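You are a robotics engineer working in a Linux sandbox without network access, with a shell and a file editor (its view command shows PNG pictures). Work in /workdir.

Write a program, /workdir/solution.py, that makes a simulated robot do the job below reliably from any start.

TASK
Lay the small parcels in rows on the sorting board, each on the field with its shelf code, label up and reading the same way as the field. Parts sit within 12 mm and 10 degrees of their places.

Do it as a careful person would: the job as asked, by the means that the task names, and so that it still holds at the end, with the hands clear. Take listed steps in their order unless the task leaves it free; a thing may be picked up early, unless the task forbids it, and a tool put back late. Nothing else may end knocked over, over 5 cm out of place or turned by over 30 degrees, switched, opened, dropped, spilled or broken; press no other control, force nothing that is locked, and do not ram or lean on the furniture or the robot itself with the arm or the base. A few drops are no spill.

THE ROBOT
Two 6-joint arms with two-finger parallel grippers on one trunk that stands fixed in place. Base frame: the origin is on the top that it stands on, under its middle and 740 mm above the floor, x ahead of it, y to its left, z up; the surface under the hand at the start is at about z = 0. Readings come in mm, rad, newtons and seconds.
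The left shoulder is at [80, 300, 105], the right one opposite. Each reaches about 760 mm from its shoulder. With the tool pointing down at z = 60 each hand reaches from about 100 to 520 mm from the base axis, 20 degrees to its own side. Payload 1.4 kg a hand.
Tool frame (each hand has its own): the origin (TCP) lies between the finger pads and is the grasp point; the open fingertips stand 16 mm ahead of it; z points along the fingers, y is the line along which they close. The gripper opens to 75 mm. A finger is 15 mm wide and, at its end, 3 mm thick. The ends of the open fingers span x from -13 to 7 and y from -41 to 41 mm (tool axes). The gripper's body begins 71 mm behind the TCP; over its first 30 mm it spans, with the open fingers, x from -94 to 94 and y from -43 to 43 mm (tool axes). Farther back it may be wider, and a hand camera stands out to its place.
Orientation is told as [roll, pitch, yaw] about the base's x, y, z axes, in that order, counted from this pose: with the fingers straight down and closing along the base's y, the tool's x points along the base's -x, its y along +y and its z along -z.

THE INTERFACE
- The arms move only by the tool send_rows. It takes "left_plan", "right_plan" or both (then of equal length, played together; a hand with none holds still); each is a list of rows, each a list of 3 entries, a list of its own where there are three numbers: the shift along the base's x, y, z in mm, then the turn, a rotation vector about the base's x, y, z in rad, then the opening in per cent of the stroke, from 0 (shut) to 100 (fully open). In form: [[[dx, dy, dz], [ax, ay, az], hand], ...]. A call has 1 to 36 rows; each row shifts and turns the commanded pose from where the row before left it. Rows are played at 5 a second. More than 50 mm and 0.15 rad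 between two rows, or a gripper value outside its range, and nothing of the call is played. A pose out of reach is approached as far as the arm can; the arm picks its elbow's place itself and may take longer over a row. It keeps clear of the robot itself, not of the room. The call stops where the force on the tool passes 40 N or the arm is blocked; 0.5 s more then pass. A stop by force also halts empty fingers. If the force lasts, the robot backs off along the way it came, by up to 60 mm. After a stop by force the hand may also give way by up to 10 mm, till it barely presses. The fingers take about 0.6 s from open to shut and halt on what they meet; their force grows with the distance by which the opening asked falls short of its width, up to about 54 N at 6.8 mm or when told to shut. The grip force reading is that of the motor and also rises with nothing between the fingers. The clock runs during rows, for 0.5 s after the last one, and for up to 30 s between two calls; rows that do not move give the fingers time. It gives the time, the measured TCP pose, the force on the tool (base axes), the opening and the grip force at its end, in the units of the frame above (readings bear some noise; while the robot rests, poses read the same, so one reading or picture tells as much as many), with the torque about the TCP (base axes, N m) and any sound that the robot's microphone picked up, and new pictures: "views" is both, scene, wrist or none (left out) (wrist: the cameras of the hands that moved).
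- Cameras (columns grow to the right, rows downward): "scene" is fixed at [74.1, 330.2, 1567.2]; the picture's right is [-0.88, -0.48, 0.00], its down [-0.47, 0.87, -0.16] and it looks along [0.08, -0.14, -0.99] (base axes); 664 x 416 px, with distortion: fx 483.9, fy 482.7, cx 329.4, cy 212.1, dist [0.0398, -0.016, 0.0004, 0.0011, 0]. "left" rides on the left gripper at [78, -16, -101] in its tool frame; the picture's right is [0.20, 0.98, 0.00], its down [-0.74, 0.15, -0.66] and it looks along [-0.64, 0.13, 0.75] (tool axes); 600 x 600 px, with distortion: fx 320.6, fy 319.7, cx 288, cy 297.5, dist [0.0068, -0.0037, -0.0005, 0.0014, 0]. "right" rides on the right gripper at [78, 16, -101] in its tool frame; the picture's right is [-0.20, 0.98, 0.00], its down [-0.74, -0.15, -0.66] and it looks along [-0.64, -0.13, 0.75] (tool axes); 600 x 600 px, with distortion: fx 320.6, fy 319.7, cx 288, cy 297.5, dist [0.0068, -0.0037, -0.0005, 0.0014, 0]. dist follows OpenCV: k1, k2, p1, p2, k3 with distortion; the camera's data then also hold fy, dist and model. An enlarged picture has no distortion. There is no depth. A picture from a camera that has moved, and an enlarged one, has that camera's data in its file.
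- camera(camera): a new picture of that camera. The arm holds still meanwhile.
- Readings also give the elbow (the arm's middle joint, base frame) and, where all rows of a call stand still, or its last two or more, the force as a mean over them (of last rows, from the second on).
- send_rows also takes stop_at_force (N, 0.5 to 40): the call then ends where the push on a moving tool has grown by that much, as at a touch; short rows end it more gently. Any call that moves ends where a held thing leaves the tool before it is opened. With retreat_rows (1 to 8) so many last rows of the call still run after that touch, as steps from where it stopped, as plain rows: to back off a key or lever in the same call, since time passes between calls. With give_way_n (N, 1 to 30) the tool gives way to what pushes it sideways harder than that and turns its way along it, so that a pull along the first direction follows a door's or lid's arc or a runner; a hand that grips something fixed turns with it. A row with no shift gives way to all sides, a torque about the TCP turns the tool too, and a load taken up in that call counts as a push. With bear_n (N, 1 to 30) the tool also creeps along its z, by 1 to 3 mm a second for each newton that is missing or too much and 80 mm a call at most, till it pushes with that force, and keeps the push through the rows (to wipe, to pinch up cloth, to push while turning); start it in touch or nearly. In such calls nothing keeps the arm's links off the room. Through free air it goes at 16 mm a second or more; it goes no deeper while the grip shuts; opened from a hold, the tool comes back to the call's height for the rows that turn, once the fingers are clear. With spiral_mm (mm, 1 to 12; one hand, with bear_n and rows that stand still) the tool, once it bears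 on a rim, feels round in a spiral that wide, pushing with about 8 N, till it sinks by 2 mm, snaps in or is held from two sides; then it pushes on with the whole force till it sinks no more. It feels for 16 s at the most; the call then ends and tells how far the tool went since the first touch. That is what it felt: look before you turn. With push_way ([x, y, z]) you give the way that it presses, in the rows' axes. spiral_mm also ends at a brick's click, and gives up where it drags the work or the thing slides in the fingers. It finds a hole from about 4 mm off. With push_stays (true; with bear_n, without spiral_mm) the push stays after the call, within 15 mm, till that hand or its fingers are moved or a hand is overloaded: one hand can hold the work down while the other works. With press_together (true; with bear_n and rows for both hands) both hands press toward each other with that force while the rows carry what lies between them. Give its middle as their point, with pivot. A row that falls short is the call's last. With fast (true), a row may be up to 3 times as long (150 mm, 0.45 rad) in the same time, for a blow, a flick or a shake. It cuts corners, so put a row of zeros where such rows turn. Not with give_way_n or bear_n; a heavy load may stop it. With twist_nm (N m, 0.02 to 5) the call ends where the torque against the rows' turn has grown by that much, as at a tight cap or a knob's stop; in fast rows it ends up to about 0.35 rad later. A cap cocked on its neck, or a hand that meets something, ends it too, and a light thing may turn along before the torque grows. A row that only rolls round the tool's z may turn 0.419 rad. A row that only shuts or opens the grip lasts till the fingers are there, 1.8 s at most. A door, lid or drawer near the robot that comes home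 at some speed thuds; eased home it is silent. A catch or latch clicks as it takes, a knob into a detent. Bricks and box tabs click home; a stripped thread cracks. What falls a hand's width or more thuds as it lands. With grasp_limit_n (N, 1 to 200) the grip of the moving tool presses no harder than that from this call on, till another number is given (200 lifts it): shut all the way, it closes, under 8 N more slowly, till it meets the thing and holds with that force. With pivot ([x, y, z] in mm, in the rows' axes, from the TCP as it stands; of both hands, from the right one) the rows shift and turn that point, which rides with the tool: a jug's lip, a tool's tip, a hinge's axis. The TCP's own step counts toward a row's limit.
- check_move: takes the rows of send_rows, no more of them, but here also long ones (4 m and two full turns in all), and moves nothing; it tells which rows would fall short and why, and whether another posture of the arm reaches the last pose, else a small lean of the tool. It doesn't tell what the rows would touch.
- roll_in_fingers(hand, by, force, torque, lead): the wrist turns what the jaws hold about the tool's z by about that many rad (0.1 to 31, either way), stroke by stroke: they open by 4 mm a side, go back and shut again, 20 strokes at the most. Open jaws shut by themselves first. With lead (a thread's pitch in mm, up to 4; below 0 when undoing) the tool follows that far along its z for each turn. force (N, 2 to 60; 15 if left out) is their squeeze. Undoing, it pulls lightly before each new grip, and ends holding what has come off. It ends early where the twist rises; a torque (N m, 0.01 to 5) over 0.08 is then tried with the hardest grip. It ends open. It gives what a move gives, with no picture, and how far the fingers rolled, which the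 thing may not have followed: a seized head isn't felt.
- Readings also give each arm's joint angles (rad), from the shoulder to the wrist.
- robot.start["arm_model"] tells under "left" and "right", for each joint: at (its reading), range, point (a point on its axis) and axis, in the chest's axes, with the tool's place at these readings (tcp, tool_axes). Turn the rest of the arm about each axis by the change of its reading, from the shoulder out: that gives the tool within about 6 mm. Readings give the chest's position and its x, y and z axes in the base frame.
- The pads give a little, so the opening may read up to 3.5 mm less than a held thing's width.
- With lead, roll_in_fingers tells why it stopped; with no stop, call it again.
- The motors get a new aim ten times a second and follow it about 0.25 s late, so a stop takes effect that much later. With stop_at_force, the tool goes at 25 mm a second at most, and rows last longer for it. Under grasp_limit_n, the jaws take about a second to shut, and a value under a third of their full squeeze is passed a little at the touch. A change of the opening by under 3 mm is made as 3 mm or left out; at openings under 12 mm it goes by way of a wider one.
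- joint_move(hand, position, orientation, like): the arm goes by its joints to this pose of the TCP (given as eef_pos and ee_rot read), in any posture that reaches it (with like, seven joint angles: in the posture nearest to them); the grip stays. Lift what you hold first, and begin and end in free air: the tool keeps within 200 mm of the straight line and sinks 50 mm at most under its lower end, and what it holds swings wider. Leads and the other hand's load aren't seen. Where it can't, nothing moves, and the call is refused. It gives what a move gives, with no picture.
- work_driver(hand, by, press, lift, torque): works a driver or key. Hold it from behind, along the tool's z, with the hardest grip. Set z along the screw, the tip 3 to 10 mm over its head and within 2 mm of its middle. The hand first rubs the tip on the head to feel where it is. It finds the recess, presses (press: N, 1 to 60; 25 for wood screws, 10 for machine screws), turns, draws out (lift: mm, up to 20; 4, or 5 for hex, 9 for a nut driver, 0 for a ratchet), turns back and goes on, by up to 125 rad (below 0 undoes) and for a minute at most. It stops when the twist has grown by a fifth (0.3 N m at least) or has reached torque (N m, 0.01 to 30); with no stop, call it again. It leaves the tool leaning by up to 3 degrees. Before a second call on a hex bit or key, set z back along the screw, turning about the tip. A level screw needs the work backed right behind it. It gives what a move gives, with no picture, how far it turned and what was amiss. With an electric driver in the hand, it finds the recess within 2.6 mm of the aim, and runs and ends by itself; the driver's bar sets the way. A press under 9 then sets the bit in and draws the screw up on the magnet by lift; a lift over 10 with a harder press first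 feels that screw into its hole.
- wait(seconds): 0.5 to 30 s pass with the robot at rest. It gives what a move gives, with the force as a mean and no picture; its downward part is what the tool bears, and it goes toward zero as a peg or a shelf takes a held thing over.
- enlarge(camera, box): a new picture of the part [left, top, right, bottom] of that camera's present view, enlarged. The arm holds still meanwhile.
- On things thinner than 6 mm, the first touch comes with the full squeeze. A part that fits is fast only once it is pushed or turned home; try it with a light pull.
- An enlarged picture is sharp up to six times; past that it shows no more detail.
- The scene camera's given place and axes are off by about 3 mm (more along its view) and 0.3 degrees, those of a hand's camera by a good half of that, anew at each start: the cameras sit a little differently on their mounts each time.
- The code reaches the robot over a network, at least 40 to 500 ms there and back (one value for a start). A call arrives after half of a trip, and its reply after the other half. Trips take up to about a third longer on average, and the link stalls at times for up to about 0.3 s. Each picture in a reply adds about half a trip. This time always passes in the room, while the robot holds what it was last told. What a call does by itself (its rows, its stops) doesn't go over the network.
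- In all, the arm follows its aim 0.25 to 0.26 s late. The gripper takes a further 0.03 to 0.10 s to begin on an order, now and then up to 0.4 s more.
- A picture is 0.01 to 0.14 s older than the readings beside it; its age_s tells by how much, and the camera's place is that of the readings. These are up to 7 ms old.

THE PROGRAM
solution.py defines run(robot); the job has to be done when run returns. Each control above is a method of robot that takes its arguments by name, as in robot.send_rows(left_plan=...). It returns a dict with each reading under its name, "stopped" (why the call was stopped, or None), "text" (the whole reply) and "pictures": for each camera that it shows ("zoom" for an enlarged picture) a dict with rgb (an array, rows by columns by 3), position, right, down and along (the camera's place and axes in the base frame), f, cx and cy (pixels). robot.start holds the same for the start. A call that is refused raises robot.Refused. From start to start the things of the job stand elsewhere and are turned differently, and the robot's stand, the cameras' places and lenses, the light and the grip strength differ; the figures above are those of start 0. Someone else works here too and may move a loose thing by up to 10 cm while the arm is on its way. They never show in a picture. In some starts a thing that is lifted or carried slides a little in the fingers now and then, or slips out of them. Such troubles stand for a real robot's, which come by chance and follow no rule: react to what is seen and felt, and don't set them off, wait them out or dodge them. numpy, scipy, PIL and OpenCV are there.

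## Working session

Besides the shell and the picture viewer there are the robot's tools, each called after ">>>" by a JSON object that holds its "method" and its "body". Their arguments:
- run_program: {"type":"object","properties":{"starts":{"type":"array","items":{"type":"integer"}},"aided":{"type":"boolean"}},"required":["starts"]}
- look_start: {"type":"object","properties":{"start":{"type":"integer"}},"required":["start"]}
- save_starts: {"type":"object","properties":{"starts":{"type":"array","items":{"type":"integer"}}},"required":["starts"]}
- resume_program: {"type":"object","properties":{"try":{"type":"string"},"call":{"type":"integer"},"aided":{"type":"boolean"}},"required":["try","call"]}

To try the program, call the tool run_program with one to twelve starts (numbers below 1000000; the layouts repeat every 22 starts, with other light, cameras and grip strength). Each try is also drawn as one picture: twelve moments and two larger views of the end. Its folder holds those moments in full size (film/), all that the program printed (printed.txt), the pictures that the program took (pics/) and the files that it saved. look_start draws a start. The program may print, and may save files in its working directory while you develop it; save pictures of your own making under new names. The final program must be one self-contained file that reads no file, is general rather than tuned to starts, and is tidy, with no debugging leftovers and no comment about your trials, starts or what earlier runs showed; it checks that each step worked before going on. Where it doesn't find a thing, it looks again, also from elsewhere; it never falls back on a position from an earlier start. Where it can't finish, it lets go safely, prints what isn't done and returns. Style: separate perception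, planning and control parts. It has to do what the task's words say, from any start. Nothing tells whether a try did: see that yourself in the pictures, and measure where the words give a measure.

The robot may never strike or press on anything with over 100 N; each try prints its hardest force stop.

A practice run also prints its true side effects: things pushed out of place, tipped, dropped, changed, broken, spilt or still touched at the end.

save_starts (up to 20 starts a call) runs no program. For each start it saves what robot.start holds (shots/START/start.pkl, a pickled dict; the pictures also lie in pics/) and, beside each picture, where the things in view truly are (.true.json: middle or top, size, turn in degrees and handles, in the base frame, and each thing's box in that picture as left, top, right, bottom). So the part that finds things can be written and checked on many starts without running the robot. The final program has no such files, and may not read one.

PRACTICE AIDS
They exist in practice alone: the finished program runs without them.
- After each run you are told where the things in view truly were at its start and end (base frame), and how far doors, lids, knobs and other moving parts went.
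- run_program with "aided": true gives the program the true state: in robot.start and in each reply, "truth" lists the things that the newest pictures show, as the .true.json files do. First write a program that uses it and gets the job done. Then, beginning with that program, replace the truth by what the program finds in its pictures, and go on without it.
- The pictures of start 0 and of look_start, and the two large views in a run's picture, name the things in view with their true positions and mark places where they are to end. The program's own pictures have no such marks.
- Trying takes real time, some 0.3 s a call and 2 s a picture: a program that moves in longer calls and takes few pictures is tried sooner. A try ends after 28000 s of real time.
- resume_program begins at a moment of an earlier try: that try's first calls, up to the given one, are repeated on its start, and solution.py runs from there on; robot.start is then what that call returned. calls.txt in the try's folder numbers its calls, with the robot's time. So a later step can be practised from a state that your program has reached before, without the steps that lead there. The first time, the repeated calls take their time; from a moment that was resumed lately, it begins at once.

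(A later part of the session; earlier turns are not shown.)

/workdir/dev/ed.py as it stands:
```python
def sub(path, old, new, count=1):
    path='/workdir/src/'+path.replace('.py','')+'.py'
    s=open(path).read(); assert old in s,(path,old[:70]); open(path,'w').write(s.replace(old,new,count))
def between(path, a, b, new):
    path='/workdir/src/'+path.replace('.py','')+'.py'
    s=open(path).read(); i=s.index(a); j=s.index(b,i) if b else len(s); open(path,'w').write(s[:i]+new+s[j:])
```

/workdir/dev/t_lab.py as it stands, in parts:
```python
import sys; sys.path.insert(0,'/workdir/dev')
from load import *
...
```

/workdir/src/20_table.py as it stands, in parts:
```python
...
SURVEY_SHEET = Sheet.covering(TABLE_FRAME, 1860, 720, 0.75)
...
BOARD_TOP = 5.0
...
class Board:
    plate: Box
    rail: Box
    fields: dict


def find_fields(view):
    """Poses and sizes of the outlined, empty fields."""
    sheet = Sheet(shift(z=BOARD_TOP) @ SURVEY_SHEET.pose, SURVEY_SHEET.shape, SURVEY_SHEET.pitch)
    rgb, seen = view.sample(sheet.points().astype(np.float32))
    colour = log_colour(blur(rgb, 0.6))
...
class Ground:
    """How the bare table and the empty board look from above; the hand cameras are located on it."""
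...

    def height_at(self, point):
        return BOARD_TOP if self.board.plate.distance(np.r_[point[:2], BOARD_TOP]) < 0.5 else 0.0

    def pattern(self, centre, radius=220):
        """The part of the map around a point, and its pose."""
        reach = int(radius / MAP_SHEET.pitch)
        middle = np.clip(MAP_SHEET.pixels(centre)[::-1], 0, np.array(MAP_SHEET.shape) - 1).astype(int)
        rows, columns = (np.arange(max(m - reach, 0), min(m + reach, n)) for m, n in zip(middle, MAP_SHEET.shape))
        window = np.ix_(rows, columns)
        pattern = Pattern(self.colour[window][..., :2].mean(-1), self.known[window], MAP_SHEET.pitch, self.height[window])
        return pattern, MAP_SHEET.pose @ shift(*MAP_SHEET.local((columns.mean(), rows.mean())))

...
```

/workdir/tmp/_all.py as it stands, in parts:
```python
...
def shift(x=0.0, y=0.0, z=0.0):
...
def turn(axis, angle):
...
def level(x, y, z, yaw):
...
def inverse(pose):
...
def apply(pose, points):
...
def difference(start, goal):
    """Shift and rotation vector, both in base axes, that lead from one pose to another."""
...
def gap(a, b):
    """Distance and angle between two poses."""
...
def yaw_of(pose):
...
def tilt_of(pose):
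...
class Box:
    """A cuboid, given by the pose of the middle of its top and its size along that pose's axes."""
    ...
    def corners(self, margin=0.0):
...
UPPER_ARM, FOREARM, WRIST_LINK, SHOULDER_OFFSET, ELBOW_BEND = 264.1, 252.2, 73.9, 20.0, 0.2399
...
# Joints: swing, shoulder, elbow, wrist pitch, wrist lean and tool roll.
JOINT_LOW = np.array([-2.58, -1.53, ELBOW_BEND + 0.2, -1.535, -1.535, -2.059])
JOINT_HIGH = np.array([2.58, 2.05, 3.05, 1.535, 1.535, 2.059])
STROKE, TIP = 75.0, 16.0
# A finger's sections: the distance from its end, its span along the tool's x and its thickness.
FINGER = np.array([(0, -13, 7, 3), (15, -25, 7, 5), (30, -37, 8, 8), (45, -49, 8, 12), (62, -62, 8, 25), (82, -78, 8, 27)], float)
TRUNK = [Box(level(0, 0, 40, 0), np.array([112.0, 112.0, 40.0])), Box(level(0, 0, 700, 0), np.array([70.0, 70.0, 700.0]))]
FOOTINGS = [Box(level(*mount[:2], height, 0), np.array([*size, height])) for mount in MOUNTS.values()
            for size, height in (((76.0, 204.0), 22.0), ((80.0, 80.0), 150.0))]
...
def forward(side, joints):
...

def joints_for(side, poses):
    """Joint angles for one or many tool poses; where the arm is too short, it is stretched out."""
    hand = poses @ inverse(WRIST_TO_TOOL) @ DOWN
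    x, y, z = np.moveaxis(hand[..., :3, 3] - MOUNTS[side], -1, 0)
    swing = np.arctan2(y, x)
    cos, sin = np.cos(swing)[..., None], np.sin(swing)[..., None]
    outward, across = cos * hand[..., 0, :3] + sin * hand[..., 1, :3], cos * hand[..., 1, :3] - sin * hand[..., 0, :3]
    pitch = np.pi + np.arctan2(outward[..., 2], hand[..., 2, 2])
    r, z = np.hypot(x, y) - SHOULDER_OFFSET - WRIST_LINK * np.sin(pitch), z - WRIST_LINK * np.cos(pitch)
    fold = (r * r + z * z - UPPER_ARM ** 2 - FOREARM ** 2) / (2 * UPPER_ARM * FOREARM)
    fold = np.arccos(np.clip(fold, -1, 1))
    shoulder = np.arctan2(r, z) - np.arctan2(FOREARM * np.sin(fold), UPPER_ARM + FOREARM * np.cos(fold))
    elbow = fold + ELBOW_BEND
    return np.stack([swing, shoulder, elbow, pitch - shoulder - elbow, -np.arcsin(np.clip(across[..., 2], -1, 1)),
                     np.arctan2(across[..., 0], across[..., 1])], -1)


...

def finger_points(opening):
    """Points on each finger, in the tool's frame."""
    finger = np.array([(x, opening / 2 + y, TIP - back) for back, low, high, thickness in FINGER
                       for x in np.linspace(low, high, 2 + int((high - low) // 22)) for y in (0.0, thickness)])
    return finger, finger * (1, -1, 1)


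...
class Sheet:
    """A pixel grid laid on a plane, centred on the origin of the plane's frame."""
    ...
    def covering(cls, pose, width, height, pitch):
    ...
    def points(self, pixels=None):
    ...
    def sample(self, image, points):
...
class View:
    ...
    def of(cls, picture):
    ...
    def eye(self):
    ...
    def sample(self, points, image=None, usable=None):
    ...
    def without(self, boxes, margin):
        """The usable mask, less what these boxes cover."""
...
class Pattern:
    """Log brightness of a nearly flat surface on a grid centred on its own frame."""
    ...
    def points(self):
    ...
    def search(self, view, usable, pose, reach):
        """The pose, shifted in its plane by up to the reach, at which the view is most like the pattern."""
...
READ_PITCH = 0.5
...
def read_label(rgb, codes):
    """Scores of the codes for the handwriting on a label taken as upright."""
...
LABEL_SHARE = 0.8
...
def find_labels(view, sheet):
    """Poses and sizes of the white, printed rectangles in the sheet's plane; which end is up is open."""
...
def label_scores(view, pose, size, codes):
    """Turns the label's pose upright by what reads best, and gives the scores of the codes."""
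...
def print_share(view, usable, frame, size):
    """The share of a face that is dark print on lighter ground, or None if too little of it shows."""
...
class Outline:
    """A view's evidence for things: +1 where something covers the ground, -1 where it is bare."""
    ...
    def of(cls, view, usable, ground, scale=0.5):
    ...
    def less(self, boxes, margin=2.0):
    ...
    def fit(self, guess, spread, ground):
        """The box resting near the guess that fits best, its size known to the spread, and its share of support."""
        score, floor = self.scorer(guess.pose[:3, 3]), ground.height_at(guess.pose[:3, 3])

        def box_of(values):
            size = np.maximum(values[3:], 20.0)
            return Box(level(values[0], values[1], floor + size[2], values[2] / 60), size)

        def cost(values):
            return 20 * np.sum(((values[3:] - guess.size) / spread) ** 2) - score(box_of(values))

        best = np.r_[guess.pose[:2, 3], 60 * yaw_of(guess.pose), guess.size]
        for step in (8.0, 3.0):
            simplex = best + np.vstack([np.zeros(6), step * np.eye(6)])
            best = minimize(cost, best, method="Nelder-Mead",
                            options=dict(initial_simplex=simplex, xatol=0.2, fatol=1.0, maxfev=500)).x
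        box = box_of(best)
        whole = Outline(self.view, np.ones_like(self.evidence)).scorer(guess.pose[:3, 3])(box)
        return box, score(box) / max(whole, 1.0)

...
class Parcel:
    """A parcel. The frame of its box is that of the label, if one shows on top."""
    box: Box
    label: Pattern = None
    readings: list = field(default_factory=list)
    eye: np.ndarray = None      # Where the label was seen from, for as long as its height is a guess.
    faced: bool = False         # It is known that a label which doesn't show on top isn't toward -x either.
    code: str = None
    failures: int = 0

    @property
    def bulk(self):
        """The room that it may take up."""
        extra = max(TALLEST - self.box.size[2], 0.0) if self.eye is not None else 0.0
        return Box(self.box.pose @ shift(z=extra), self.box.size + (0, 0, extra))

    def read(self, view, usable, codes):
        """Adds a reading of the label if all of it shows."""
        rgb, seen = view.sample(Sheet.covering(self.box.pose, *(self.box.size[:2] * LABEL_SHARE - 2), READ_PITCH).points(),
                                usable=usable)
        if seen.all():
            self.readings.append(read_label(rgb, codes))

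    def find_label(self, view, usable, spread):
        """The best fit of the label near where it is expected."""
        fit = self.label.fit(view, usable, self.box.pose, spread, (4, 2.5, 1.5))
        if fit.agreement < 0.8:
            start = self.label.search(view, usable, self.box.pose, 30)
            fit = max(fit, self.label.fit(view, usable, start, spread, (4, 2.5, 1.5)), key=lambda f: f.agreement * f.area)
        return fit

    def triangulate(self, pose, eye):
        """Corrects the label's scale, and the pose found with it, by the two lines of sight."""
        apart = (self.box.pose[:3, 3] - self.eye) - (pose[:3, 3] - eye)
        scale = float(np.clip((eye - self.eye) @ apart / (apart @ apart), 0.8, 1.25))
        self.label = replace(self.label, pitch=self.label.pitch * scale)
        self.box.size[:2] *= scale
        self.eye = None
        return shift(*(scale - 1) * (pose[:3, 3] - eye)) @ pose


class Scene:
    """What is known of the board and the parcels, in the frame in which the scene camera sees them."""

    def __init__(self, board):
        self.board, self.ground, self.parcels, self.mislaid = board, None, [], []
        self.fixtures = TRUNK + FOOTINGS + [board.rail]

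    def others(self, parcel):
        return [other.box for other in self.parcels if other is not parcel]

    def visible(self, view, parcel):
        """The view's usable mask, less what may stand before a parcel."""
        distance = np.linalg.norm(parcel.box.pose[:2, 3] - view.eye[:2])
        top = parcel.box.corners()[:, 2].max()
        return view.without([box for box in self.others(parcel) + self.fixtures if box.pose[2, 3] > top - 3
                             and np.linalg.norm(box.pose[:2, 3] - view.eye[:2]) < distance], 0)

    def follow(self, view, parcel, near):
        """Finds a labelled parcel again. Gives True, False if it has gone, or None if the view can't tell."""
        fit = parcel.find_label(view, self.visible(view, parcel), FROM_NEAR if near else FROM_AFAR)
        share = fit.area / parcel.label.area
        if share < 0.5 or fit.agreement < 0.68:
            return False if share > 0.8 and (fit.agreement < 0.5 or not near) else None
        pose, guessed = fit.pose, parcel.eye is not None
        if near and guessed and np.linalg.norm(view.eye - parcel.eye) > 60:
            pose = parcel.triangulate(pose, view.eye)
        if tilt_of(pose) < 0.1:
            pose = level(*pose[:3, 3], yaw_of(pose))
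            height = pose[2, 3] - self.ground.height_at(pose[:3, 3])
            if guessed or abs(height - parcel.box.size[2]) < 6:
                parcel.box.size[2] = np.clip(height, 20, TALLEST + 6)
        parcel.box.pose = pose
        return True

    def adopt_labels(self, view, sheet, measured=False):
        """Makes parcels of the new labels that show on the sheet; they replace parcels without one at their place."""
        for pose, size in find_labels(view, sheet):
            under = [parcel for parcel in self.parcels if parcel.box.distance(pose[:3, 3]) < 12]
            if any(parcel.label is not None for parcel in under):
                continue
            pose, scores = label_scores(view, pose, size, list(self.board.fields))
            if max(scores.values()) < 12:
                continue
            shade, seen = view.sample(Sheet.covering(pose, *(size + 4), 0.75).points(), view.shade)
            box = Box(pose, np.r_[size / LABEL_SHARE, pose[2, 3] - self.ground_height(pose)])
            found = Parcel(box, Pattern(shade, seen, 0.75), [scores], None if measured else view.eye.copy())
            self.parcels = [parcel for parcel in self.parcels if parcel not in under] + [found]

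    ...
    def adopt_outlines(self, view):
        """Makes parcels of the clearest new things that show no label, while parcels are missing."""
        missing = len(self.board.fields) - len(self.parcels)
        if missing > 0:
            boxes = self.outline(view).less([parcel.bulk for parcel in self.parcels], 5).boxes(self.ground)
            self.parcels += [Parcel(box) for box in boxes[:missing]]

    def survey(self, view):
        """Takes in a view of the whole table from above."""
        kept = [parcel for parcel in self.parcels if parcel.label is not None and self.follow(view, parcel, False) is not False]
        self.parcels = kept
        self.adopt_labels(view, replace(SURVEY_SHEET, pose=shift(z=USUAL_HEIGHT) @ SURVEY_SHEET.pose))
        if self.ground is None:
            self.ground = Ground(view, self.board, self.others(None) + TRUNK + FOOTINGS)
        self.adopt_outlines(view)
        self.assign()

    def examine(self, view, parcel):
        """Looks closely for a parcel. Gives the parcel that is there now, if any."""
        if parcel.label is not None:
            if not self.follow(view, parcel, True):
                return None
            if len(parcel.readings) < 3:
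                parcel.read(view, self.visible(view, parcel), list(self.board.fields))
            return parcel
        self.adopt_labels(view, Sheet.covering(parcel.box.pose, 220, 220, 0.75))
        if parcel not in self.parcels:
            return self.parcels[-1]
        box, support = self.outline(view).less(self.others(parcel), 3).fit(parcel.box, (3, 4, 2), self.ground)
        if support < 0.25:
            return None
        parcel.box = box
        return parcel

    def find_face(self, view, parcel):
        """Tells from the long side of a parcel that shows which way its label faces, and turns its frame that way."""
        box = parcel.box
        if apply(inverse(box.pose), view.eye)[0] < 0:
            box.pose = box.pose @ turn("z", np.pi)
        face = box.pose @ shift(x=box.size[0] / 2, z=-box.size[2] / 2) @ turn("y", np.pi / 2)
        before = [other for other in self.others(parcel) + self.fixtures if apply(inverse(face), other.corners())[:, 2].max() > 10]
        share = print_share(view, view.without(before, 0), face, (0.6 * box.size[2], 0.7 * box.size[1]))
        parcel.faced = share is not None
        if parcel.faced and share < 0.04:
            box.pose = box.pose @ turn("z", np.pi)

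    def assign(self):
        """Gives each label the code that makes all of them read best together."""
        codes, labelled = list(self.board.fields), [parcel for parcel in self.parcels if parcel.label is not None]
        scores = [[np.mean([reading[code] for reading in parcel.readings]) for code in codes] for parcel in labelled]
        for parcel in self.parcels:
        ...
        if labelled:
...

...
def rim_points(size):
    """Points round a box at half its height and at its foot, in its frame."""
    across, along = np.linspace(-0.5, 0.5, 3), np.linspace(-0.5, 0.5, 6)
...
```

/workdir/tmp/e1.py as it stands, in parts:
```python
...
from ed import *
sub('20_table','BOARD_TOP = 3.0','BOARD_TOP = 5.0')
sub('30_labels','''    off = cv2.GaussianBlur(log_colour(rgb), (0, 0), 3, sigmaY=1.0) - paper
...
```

```bash
cd /workdir; cat > tmp/e2.py <<'E'
import sys; sys.path.insert(0,'/workdir/dev')
from ed import *
# ---- robot: reach
sub('05_robot','''JOINT_LOW = np.array([-2.58, -1.53, ELBOW_BEND + 0.2, -1.535, -1.535, -2.059])
''','''# Near full stretch the arm tracks badly, so plans keep the elbow bent, and rows keep it a little bent.
JOINT_LOW = np.array([-2.58, -1.53, ELBOW_BEND + 0.45, -1.535, -1.535, -2.059])
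''')
sub('05_robot','''STROKE, TIP = 75.0, 16.0
''','''LEAST_FOLD = 0.33
STROKE, TIP = 75.0, 16.0
''')
sub('05_robot','''def joints_for(side, poses):''','''def joints_for(side, poses, least_fold=0.0):''')
sub('05_robot','''    fold = np.arccos(np.clip(fold, -1, 1))
''','''    fold = np.arccos(np.clip(fold, -1, np.cos(least_fold)))
''')
sub('05_robot','''def finger_points(opening):''','''def attainable(side, pose):
    """The pose, or one near it that the joints allow."""
    joints = joints_for(side, pose, LEAST_FOLD)
    return forward(side, np.clip(joints, JOINT_LOW * (1, 1, 0, 1, 1, 1), JOINT_HIGH))


def finger_points(opening):''')
sub('20_table','''    fields: dict

''','''    fields: dict

    def floor_at(self, pose):
        """The height of what a thing at this pose lies on."""
        return BOARD_TOP if self.plate.distance(np.r_[pose[:2, 3], BOARD_TOP]) < 0.5 else 0.0

''')
between('20_table','    def height_at','    def pattern','')
sub('35_outlines','ground.height_at(guess.pose[:3, 3])','ground.board.floor_at(guess.pose)')
E
python3 tmp/e2.py
cat > src/40_scene.py <<'E'
# ======================================================================================
# Perception: the scene
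# ======================================================================================

USUAL_HEIGHT, TALLEST = 42.0, 56.0
# How far a label may be from where it is expected: across, along, up, and about these three axes.
FROM_AFAR = (8, 8, 0.05, 0.001, 0.001, 0.1)
FROM_NEAR = (8, 8, 10, 0.1, 0.1, 0.1)
IN_HAND = (1.5, 10, 8, 0.2, 0.03, 0.02)
LABEL_SCALES = (4, 2.5, 1.5)
PRINT_SHARE = 0.04


def rim_points(size):
    """Points round a box at half its height and at its foot, in its frame."""
    across, along = np.linspace(-0.5, 0.5, 3), np.linspace(-0.5, 0.5, 6)
    return np.array(list(itertools.product(across, along, (-0.5, -0.95)))) * size


def spacing(box, other):
    """How far apart two boxes are when seen from above."""
    a, b = (Box(level(*box.pose[:2, 3], 50, yaw_of(box.pose)), np.r_[box.size[:2], 100]) for box in (box, other))
    return min(p.distance(apply(q.pose, rim_points(q.size) * (1, 1, 0.5))).min() for p, q in ((a, b), (b, a)))


@dataclass(eq=False)
class Parcel:
    """A parcel. The frame of its box is that of the label, if one shows on top."""
    box: Box
    label: Pattern = None
    readings: list = field(default_factory=list)
    eye: np.ndarray = None      # Where the label was seen from, for as long as its height is a guess.
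    sized: bool = False         # The label's size and the parcel's height have been measured.
    perched: bool = False       # It may lie on something or lean on it.
    faced: bool = False         # It is known that a label which doesn't show on top isn't toward -x either.
    code: str = None
    failures: int = 0

    @property
    def bulk(self):
        """The room that it may take up."""
        ceiling = 2 * TALLEST if self.perched else TALLEST if self.eye is not None else 0.0
        extra = max(ceiling - self.box.size[2], 0.0)
        return Box(self.box.pose @ shift(z=extra), self.box.size + (0, 0, extra))

    def slid(self, pose, rise):
        """The pose, moved up along the line on which the label was seen."""
        sight = self.eye - pose[:3, 3]
        return shift(*sight * rise / sight[2]) @ pose

    def read(self, view, usable, codes):
        """Adds a reading of the label if all of it shows."""
        rgb, seen = view.sample(Sheet.covering(self.box.pose, *(self.box.size[:2] * LABEL_SHARE - 2), READ_PITCH).points(),
                                usable=usable)
        if seen.all():
            self.readings.append(read_label(rgb, codes))

    def find_label(self, view, usable, spread):
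        """The best fit of the label near where it is expected."""
        starts = [self.box.pose]
        if self.perched and self.eye is not None and spread is FROM_NEAR:
            tilts = [np.eye(4)] + [turn(axis, angle) for axis in "xy" for angle in (-0.45, 0.45)]
            starts += [self.slid(self.box.pose, rise) @ tilt for rise in (18, 42) for tilt in tilts]
        fit = self.label.fit(view, usable, self.box.pose, spread, LABEL_SCALES)
        for start in starts:
            if fit.agreement < 0.8:
                other = self.label.fit(view, usable, self.label.search(view, usable, start, 30), spread, LABEL_SCALES)
                fit = max(fit, other, key=lambda option: option.agreement ** 2 * option.area)
        return fit

    def triangulate(self, pose, eye):
        """Corrects the label's scale, and the pose found with it, by the two lines of sight."""
        apart = (self.box.pose[:3, 3] - self.eye) - (pose[:3, 3] - eye)
        scale = float(np.clip((eye - self.eye) @ apart / (apart @ apart), 0.8, 1.25))
        if self.eye[2] > 2 * eye[2]:
            scale = np.linalg.norm(pose[:3, 3] - self.eye) / np.linalg.norm(self.box.pose[:3, 3] - self.eye)
        self.label = replace(self.label, pitch=self.label.pitch * scale)
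        self.box.size[:2] *= scale
        return shift(*(scale - 1) * (pose[:3, 3] - eye)) @ pose


class Scene:
    """What is known of the board and the parcels, in the frame in which the scene camera sees them."""

    def __init__(self, board):
        self.board, self.ground = board, None
        self.parcels, self.lost = [], []
        self.fixtures = TRUNK + FOOTINGS + [board.rail]

    @property
    def missing(self):
        return len(self.board.fields) - len(self.parcels)

    def others(self, parcel):
        return [other.box for other in self.parcels if other is not parcel]

    def lose(self, parcel):
        """Takes a parcel off the table's list, but remembers its label."""
        self.parcels.remove(parcel)
        if parcel.sized:
            self.lost.append(parcel)

    def regain(self, parcel):
        self.lost = [other for other in self.lost if other is not parcel]
        self.parcels.append(parcel)

    def visible(self, view, parcel):
        """The view's usable mask, less what may stand before a parcel."""
        distance = np.linalg.norm(parcel.box.pose[:2, 3] - view.eye[:2])
        top = parcel.box.corners()[:, 2].max()
        return view.without([box for box in self.others(parcel) + self.fixtures if box.pose[2, 3] > top - 3
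                             and np.linalg.norm(box.pose[:2, 3] - view.eye[:2]) < distance and spacing(box, parcel.box) > 0], 0)

    def follow(self, view, parcel, near):
        """Finds a labelled parcel again. Gives True, False if it has gone, or None if the view can't tell."""
        fit = parcel.find_label(view, self.visible(view, parcel), FROM_NEAR if near else FROM_AFAR)
        share = fit.area / parcel.label.area
        if share < 0.5 or fit.agreement < 0.68:
            return False if share > 0.8 and (fit.agreement < 0.5 or not near) else None
        pose = fit.pose
        if near and parcel.eye is not None and (parcel.sized or np.linalg.norm(view.eye - parcel.eye) > 60):
            if not parcel.sized:
                pose = parcel.triangulate(pose, view.eye)
                parcel.box.size[2] = np.clip(pose[2, 3] - self.board.floor_at(pose), 20, TALLEST + 4)
            parcel.eye, parcel.sized, parcel.perched = None, True, False
        elif parcel.eye is not None:
            parcel.eye = view.eye.copy()
        parcel.box.pose = level(*pose[:3, 3], yaw_of(pose)) if tilt_of(pose) < 0.07 else pose
        return True

    def recognise(self, view, pose, scores):
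        """The lost parcel whose label this is, put where it shows, or None."""
        for parcel in self.lost:
            if scores.get(parcel.code, 0) > max(scores.values()) - 4:
                parcel.eye = view.eye.copy()
                parcel.box.pose = parcel.slid(pose, self.board.floor_at(pose) + parcel.box.size[2] - pose[2, 3])
                return parcel
        return None

    def adopt_labels(self, view, sheet):
        """Makes parcels of the new labels that show on the sheet; they replace parcels without one at their place."""
        for pose, size in find_labels(view, sheet):
            under = [parcel for parcel in self.parcels if parcel.box.distance(pose[:3, 3]) < 12]
            if any(parcel.label is not None and gap(parcel.box.pose, pose)[0] < 25 for parcel in under):
                continue
            pose, scores = label_scores(view, pose, size, list(self.board.fields))
            if max(scores.values()) < 12:
                continue
            if (found := self.recognise(view, pose, scores)) is None:
                shade, seen = view.sample(Sheet.covering(pose, *(size + 4), 0.75).points(), view.shade)
                box = Box(pose, np.r_[size / LABEL_SHARE, pose[2, 3] - self.board.floor_at(pose)])
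                found = Parcel(box, Pattern(shade, seen, 0.75), [scores], view.eye.copy())
            self.parcels = [parcel for parcel in self.parcels if parcel.label is not None or parcel not in under]
            self.regain(found)

    def outline(self, view):
        return Outline.of(view, view.without(self.fixtures, 4), self.ground)

    def adopt_outlines(self, view):
        """Makes parcels of the clearest new things that show no label, while parcels are missing."""
        if self.missing > 0:
            boxes = self.outline(view).less([parcel.bulk for parcel in self.parcels], 5).boxes(self.ground)
            self.parcels += [Parcel(box) for box in boxes[:self.missing]]

    def survey(self, view):
        """Takes in a view of the whole table from above."""
        self.parcels = [parcel for parcel in self.parcels if parcel.label is not None]
        gone = [parcel for parcel in self.parcels if self.follow(view, parcel, False) is False]
        for parcel in gone:
            self.lose(parcel)
        stayed = list(self.parcels)
        self.adopt_labels(view, replace(SURVEY_SHEET, pose=shift(z=USUAL_HEIGHT) @ SURVEY_SHEET.pose))
        new = [parcel for parcel in self.parcels if parcel not in stayed]
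        for parcel in gone:
            covered = any(spacing(parcel.box, other.box) < 0 and other.code not in (None, parcel.code) for other in new)
            if covered and parcel not in new:
                self.regain(parcel)
        if self.ground is None:
            self.ground = Ground(view, self.board, self.others(None) + TRUNK + FOOTINGS)
        self.adopt_outlines(view)
        for parcel in new:
            parcel.perched = min(spacing(parcel.box, other) for other in self.others(parcel) + [self.board.rail]) < 2
        self.assign()

    def examine(self, view, parcel):
        """Looks closely for a parcel. Gives the parcel that is there now, if any."""
        if parcel.label is not None:
            if not self.follow(view, parcel, True):
                return None
            if len(parcel.readings) < 3:
                parcel.read(view, self.visible(view, parcel), list(self.board.fields))
            return parcel
        self.adopt_labels(view, Sheet.covering(parcel.box.pose, 220, 220, 0.75))
        if parcel not in self.parcels:
            return min(self.parcels, key=lambda other: gap(other.box.pose, parcel.box.pose)[0])
        box, support = self.outline(view).less(self.others(parcel), 3).fit(parcel.box, (2, 3, 1.5), self.ground)
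        if support < 0.25:
            return None
        parcel.box = box
        return parcel

    def shows_print(self, view, parcel):
        """Whether there is print on top of a parcel."""
        share = print_share(view, self.visible(view, parcel), parcel.box.pose, 0.55 * parcel.box.size[:2])
        return share is not None and share > 2 * PRINT_SHARE

    def find_face(self, view, parcel):
        """Tells from the long side of a parcel that shows which way its label faces, and turns its frame that way."""
        box = parcel.box
        if apply(inverse(box.pose), view.eye)[0] < 0:
            box.pose = box.pose @ turn("z", np.pi)
        face = box.pose @ shift(x=box.size[0] / 2, z=-box.size[2] / 2) @ turn("y", np.pi / 2)
        before = [other for other in self.others(parcel) + self.fixtures if apply(inverse(face), other.corners())[:, 2].max() > 10]
        share = print_share(view, view.without(before, 0), face, (0.6 * box.size[2], 0.7 * box.size[1]))
        parcel.faced = True
        if share is not None and share < PRINT_SHARE:
            box.pose = box.pose @ turn("z", np.pi)

    def assign(self):
        """Gives each label the code that makes all of them read best together."""
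        codes = list(self.board.fields)
        labelled = [parcel for parcel in self.parcels if parcel.label is not None]
        scores = [[np.mean([reading[code] for reading in parcel.readings]) for code in codes] for parcel in labelled]
        for parcel in labelled:
            parcel.code = None
        if labelled:
            for row, column in zip(*linear_sum_assignment(scores, maximize=True)):
                labelled[row].code = codes[column]

    def place_of(self, parcel):
        return self.board.fields[parcel.code] @ shift(z=parcel.box.size[2])

    def is_placed(self, parcel, distance=7.0, angle=0.1):
        if parcel.code is None or parcel.eye is not None:
            return False
        step = difference(parcel.box.pose, self.place_of(parcel))
        return np.linalg.norm(step[:2]) < distance and np.linalg.norm(step[3:]) < angle and abs(step[2]) < 9


E
grep -n "def triangulate" -A9 tmp/src_run008/40_scene.py
```

```text
44:    def triangulate(self, pose, eye):
45-        """Corrects the label's scale, and the pose found with it, by the two lines of sight."""
46-        apart = (self.box.pose[:3, 3] - self.eye) - (pose[:3, 3] - eye)
47-        scale = float(np.clip((eye - self.eye) @ apart / (apart @ apart), 0.8, 1.25))
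48-        self.label = replace(self.label, pitch=self.label.pitch * scale)
49-        self.box.size[:2] *= scale
50-        self.eye = None
51-        return shift(*(scale - 1) * (pose[:3, 3] - eye)) @ pose
52-
53-
```

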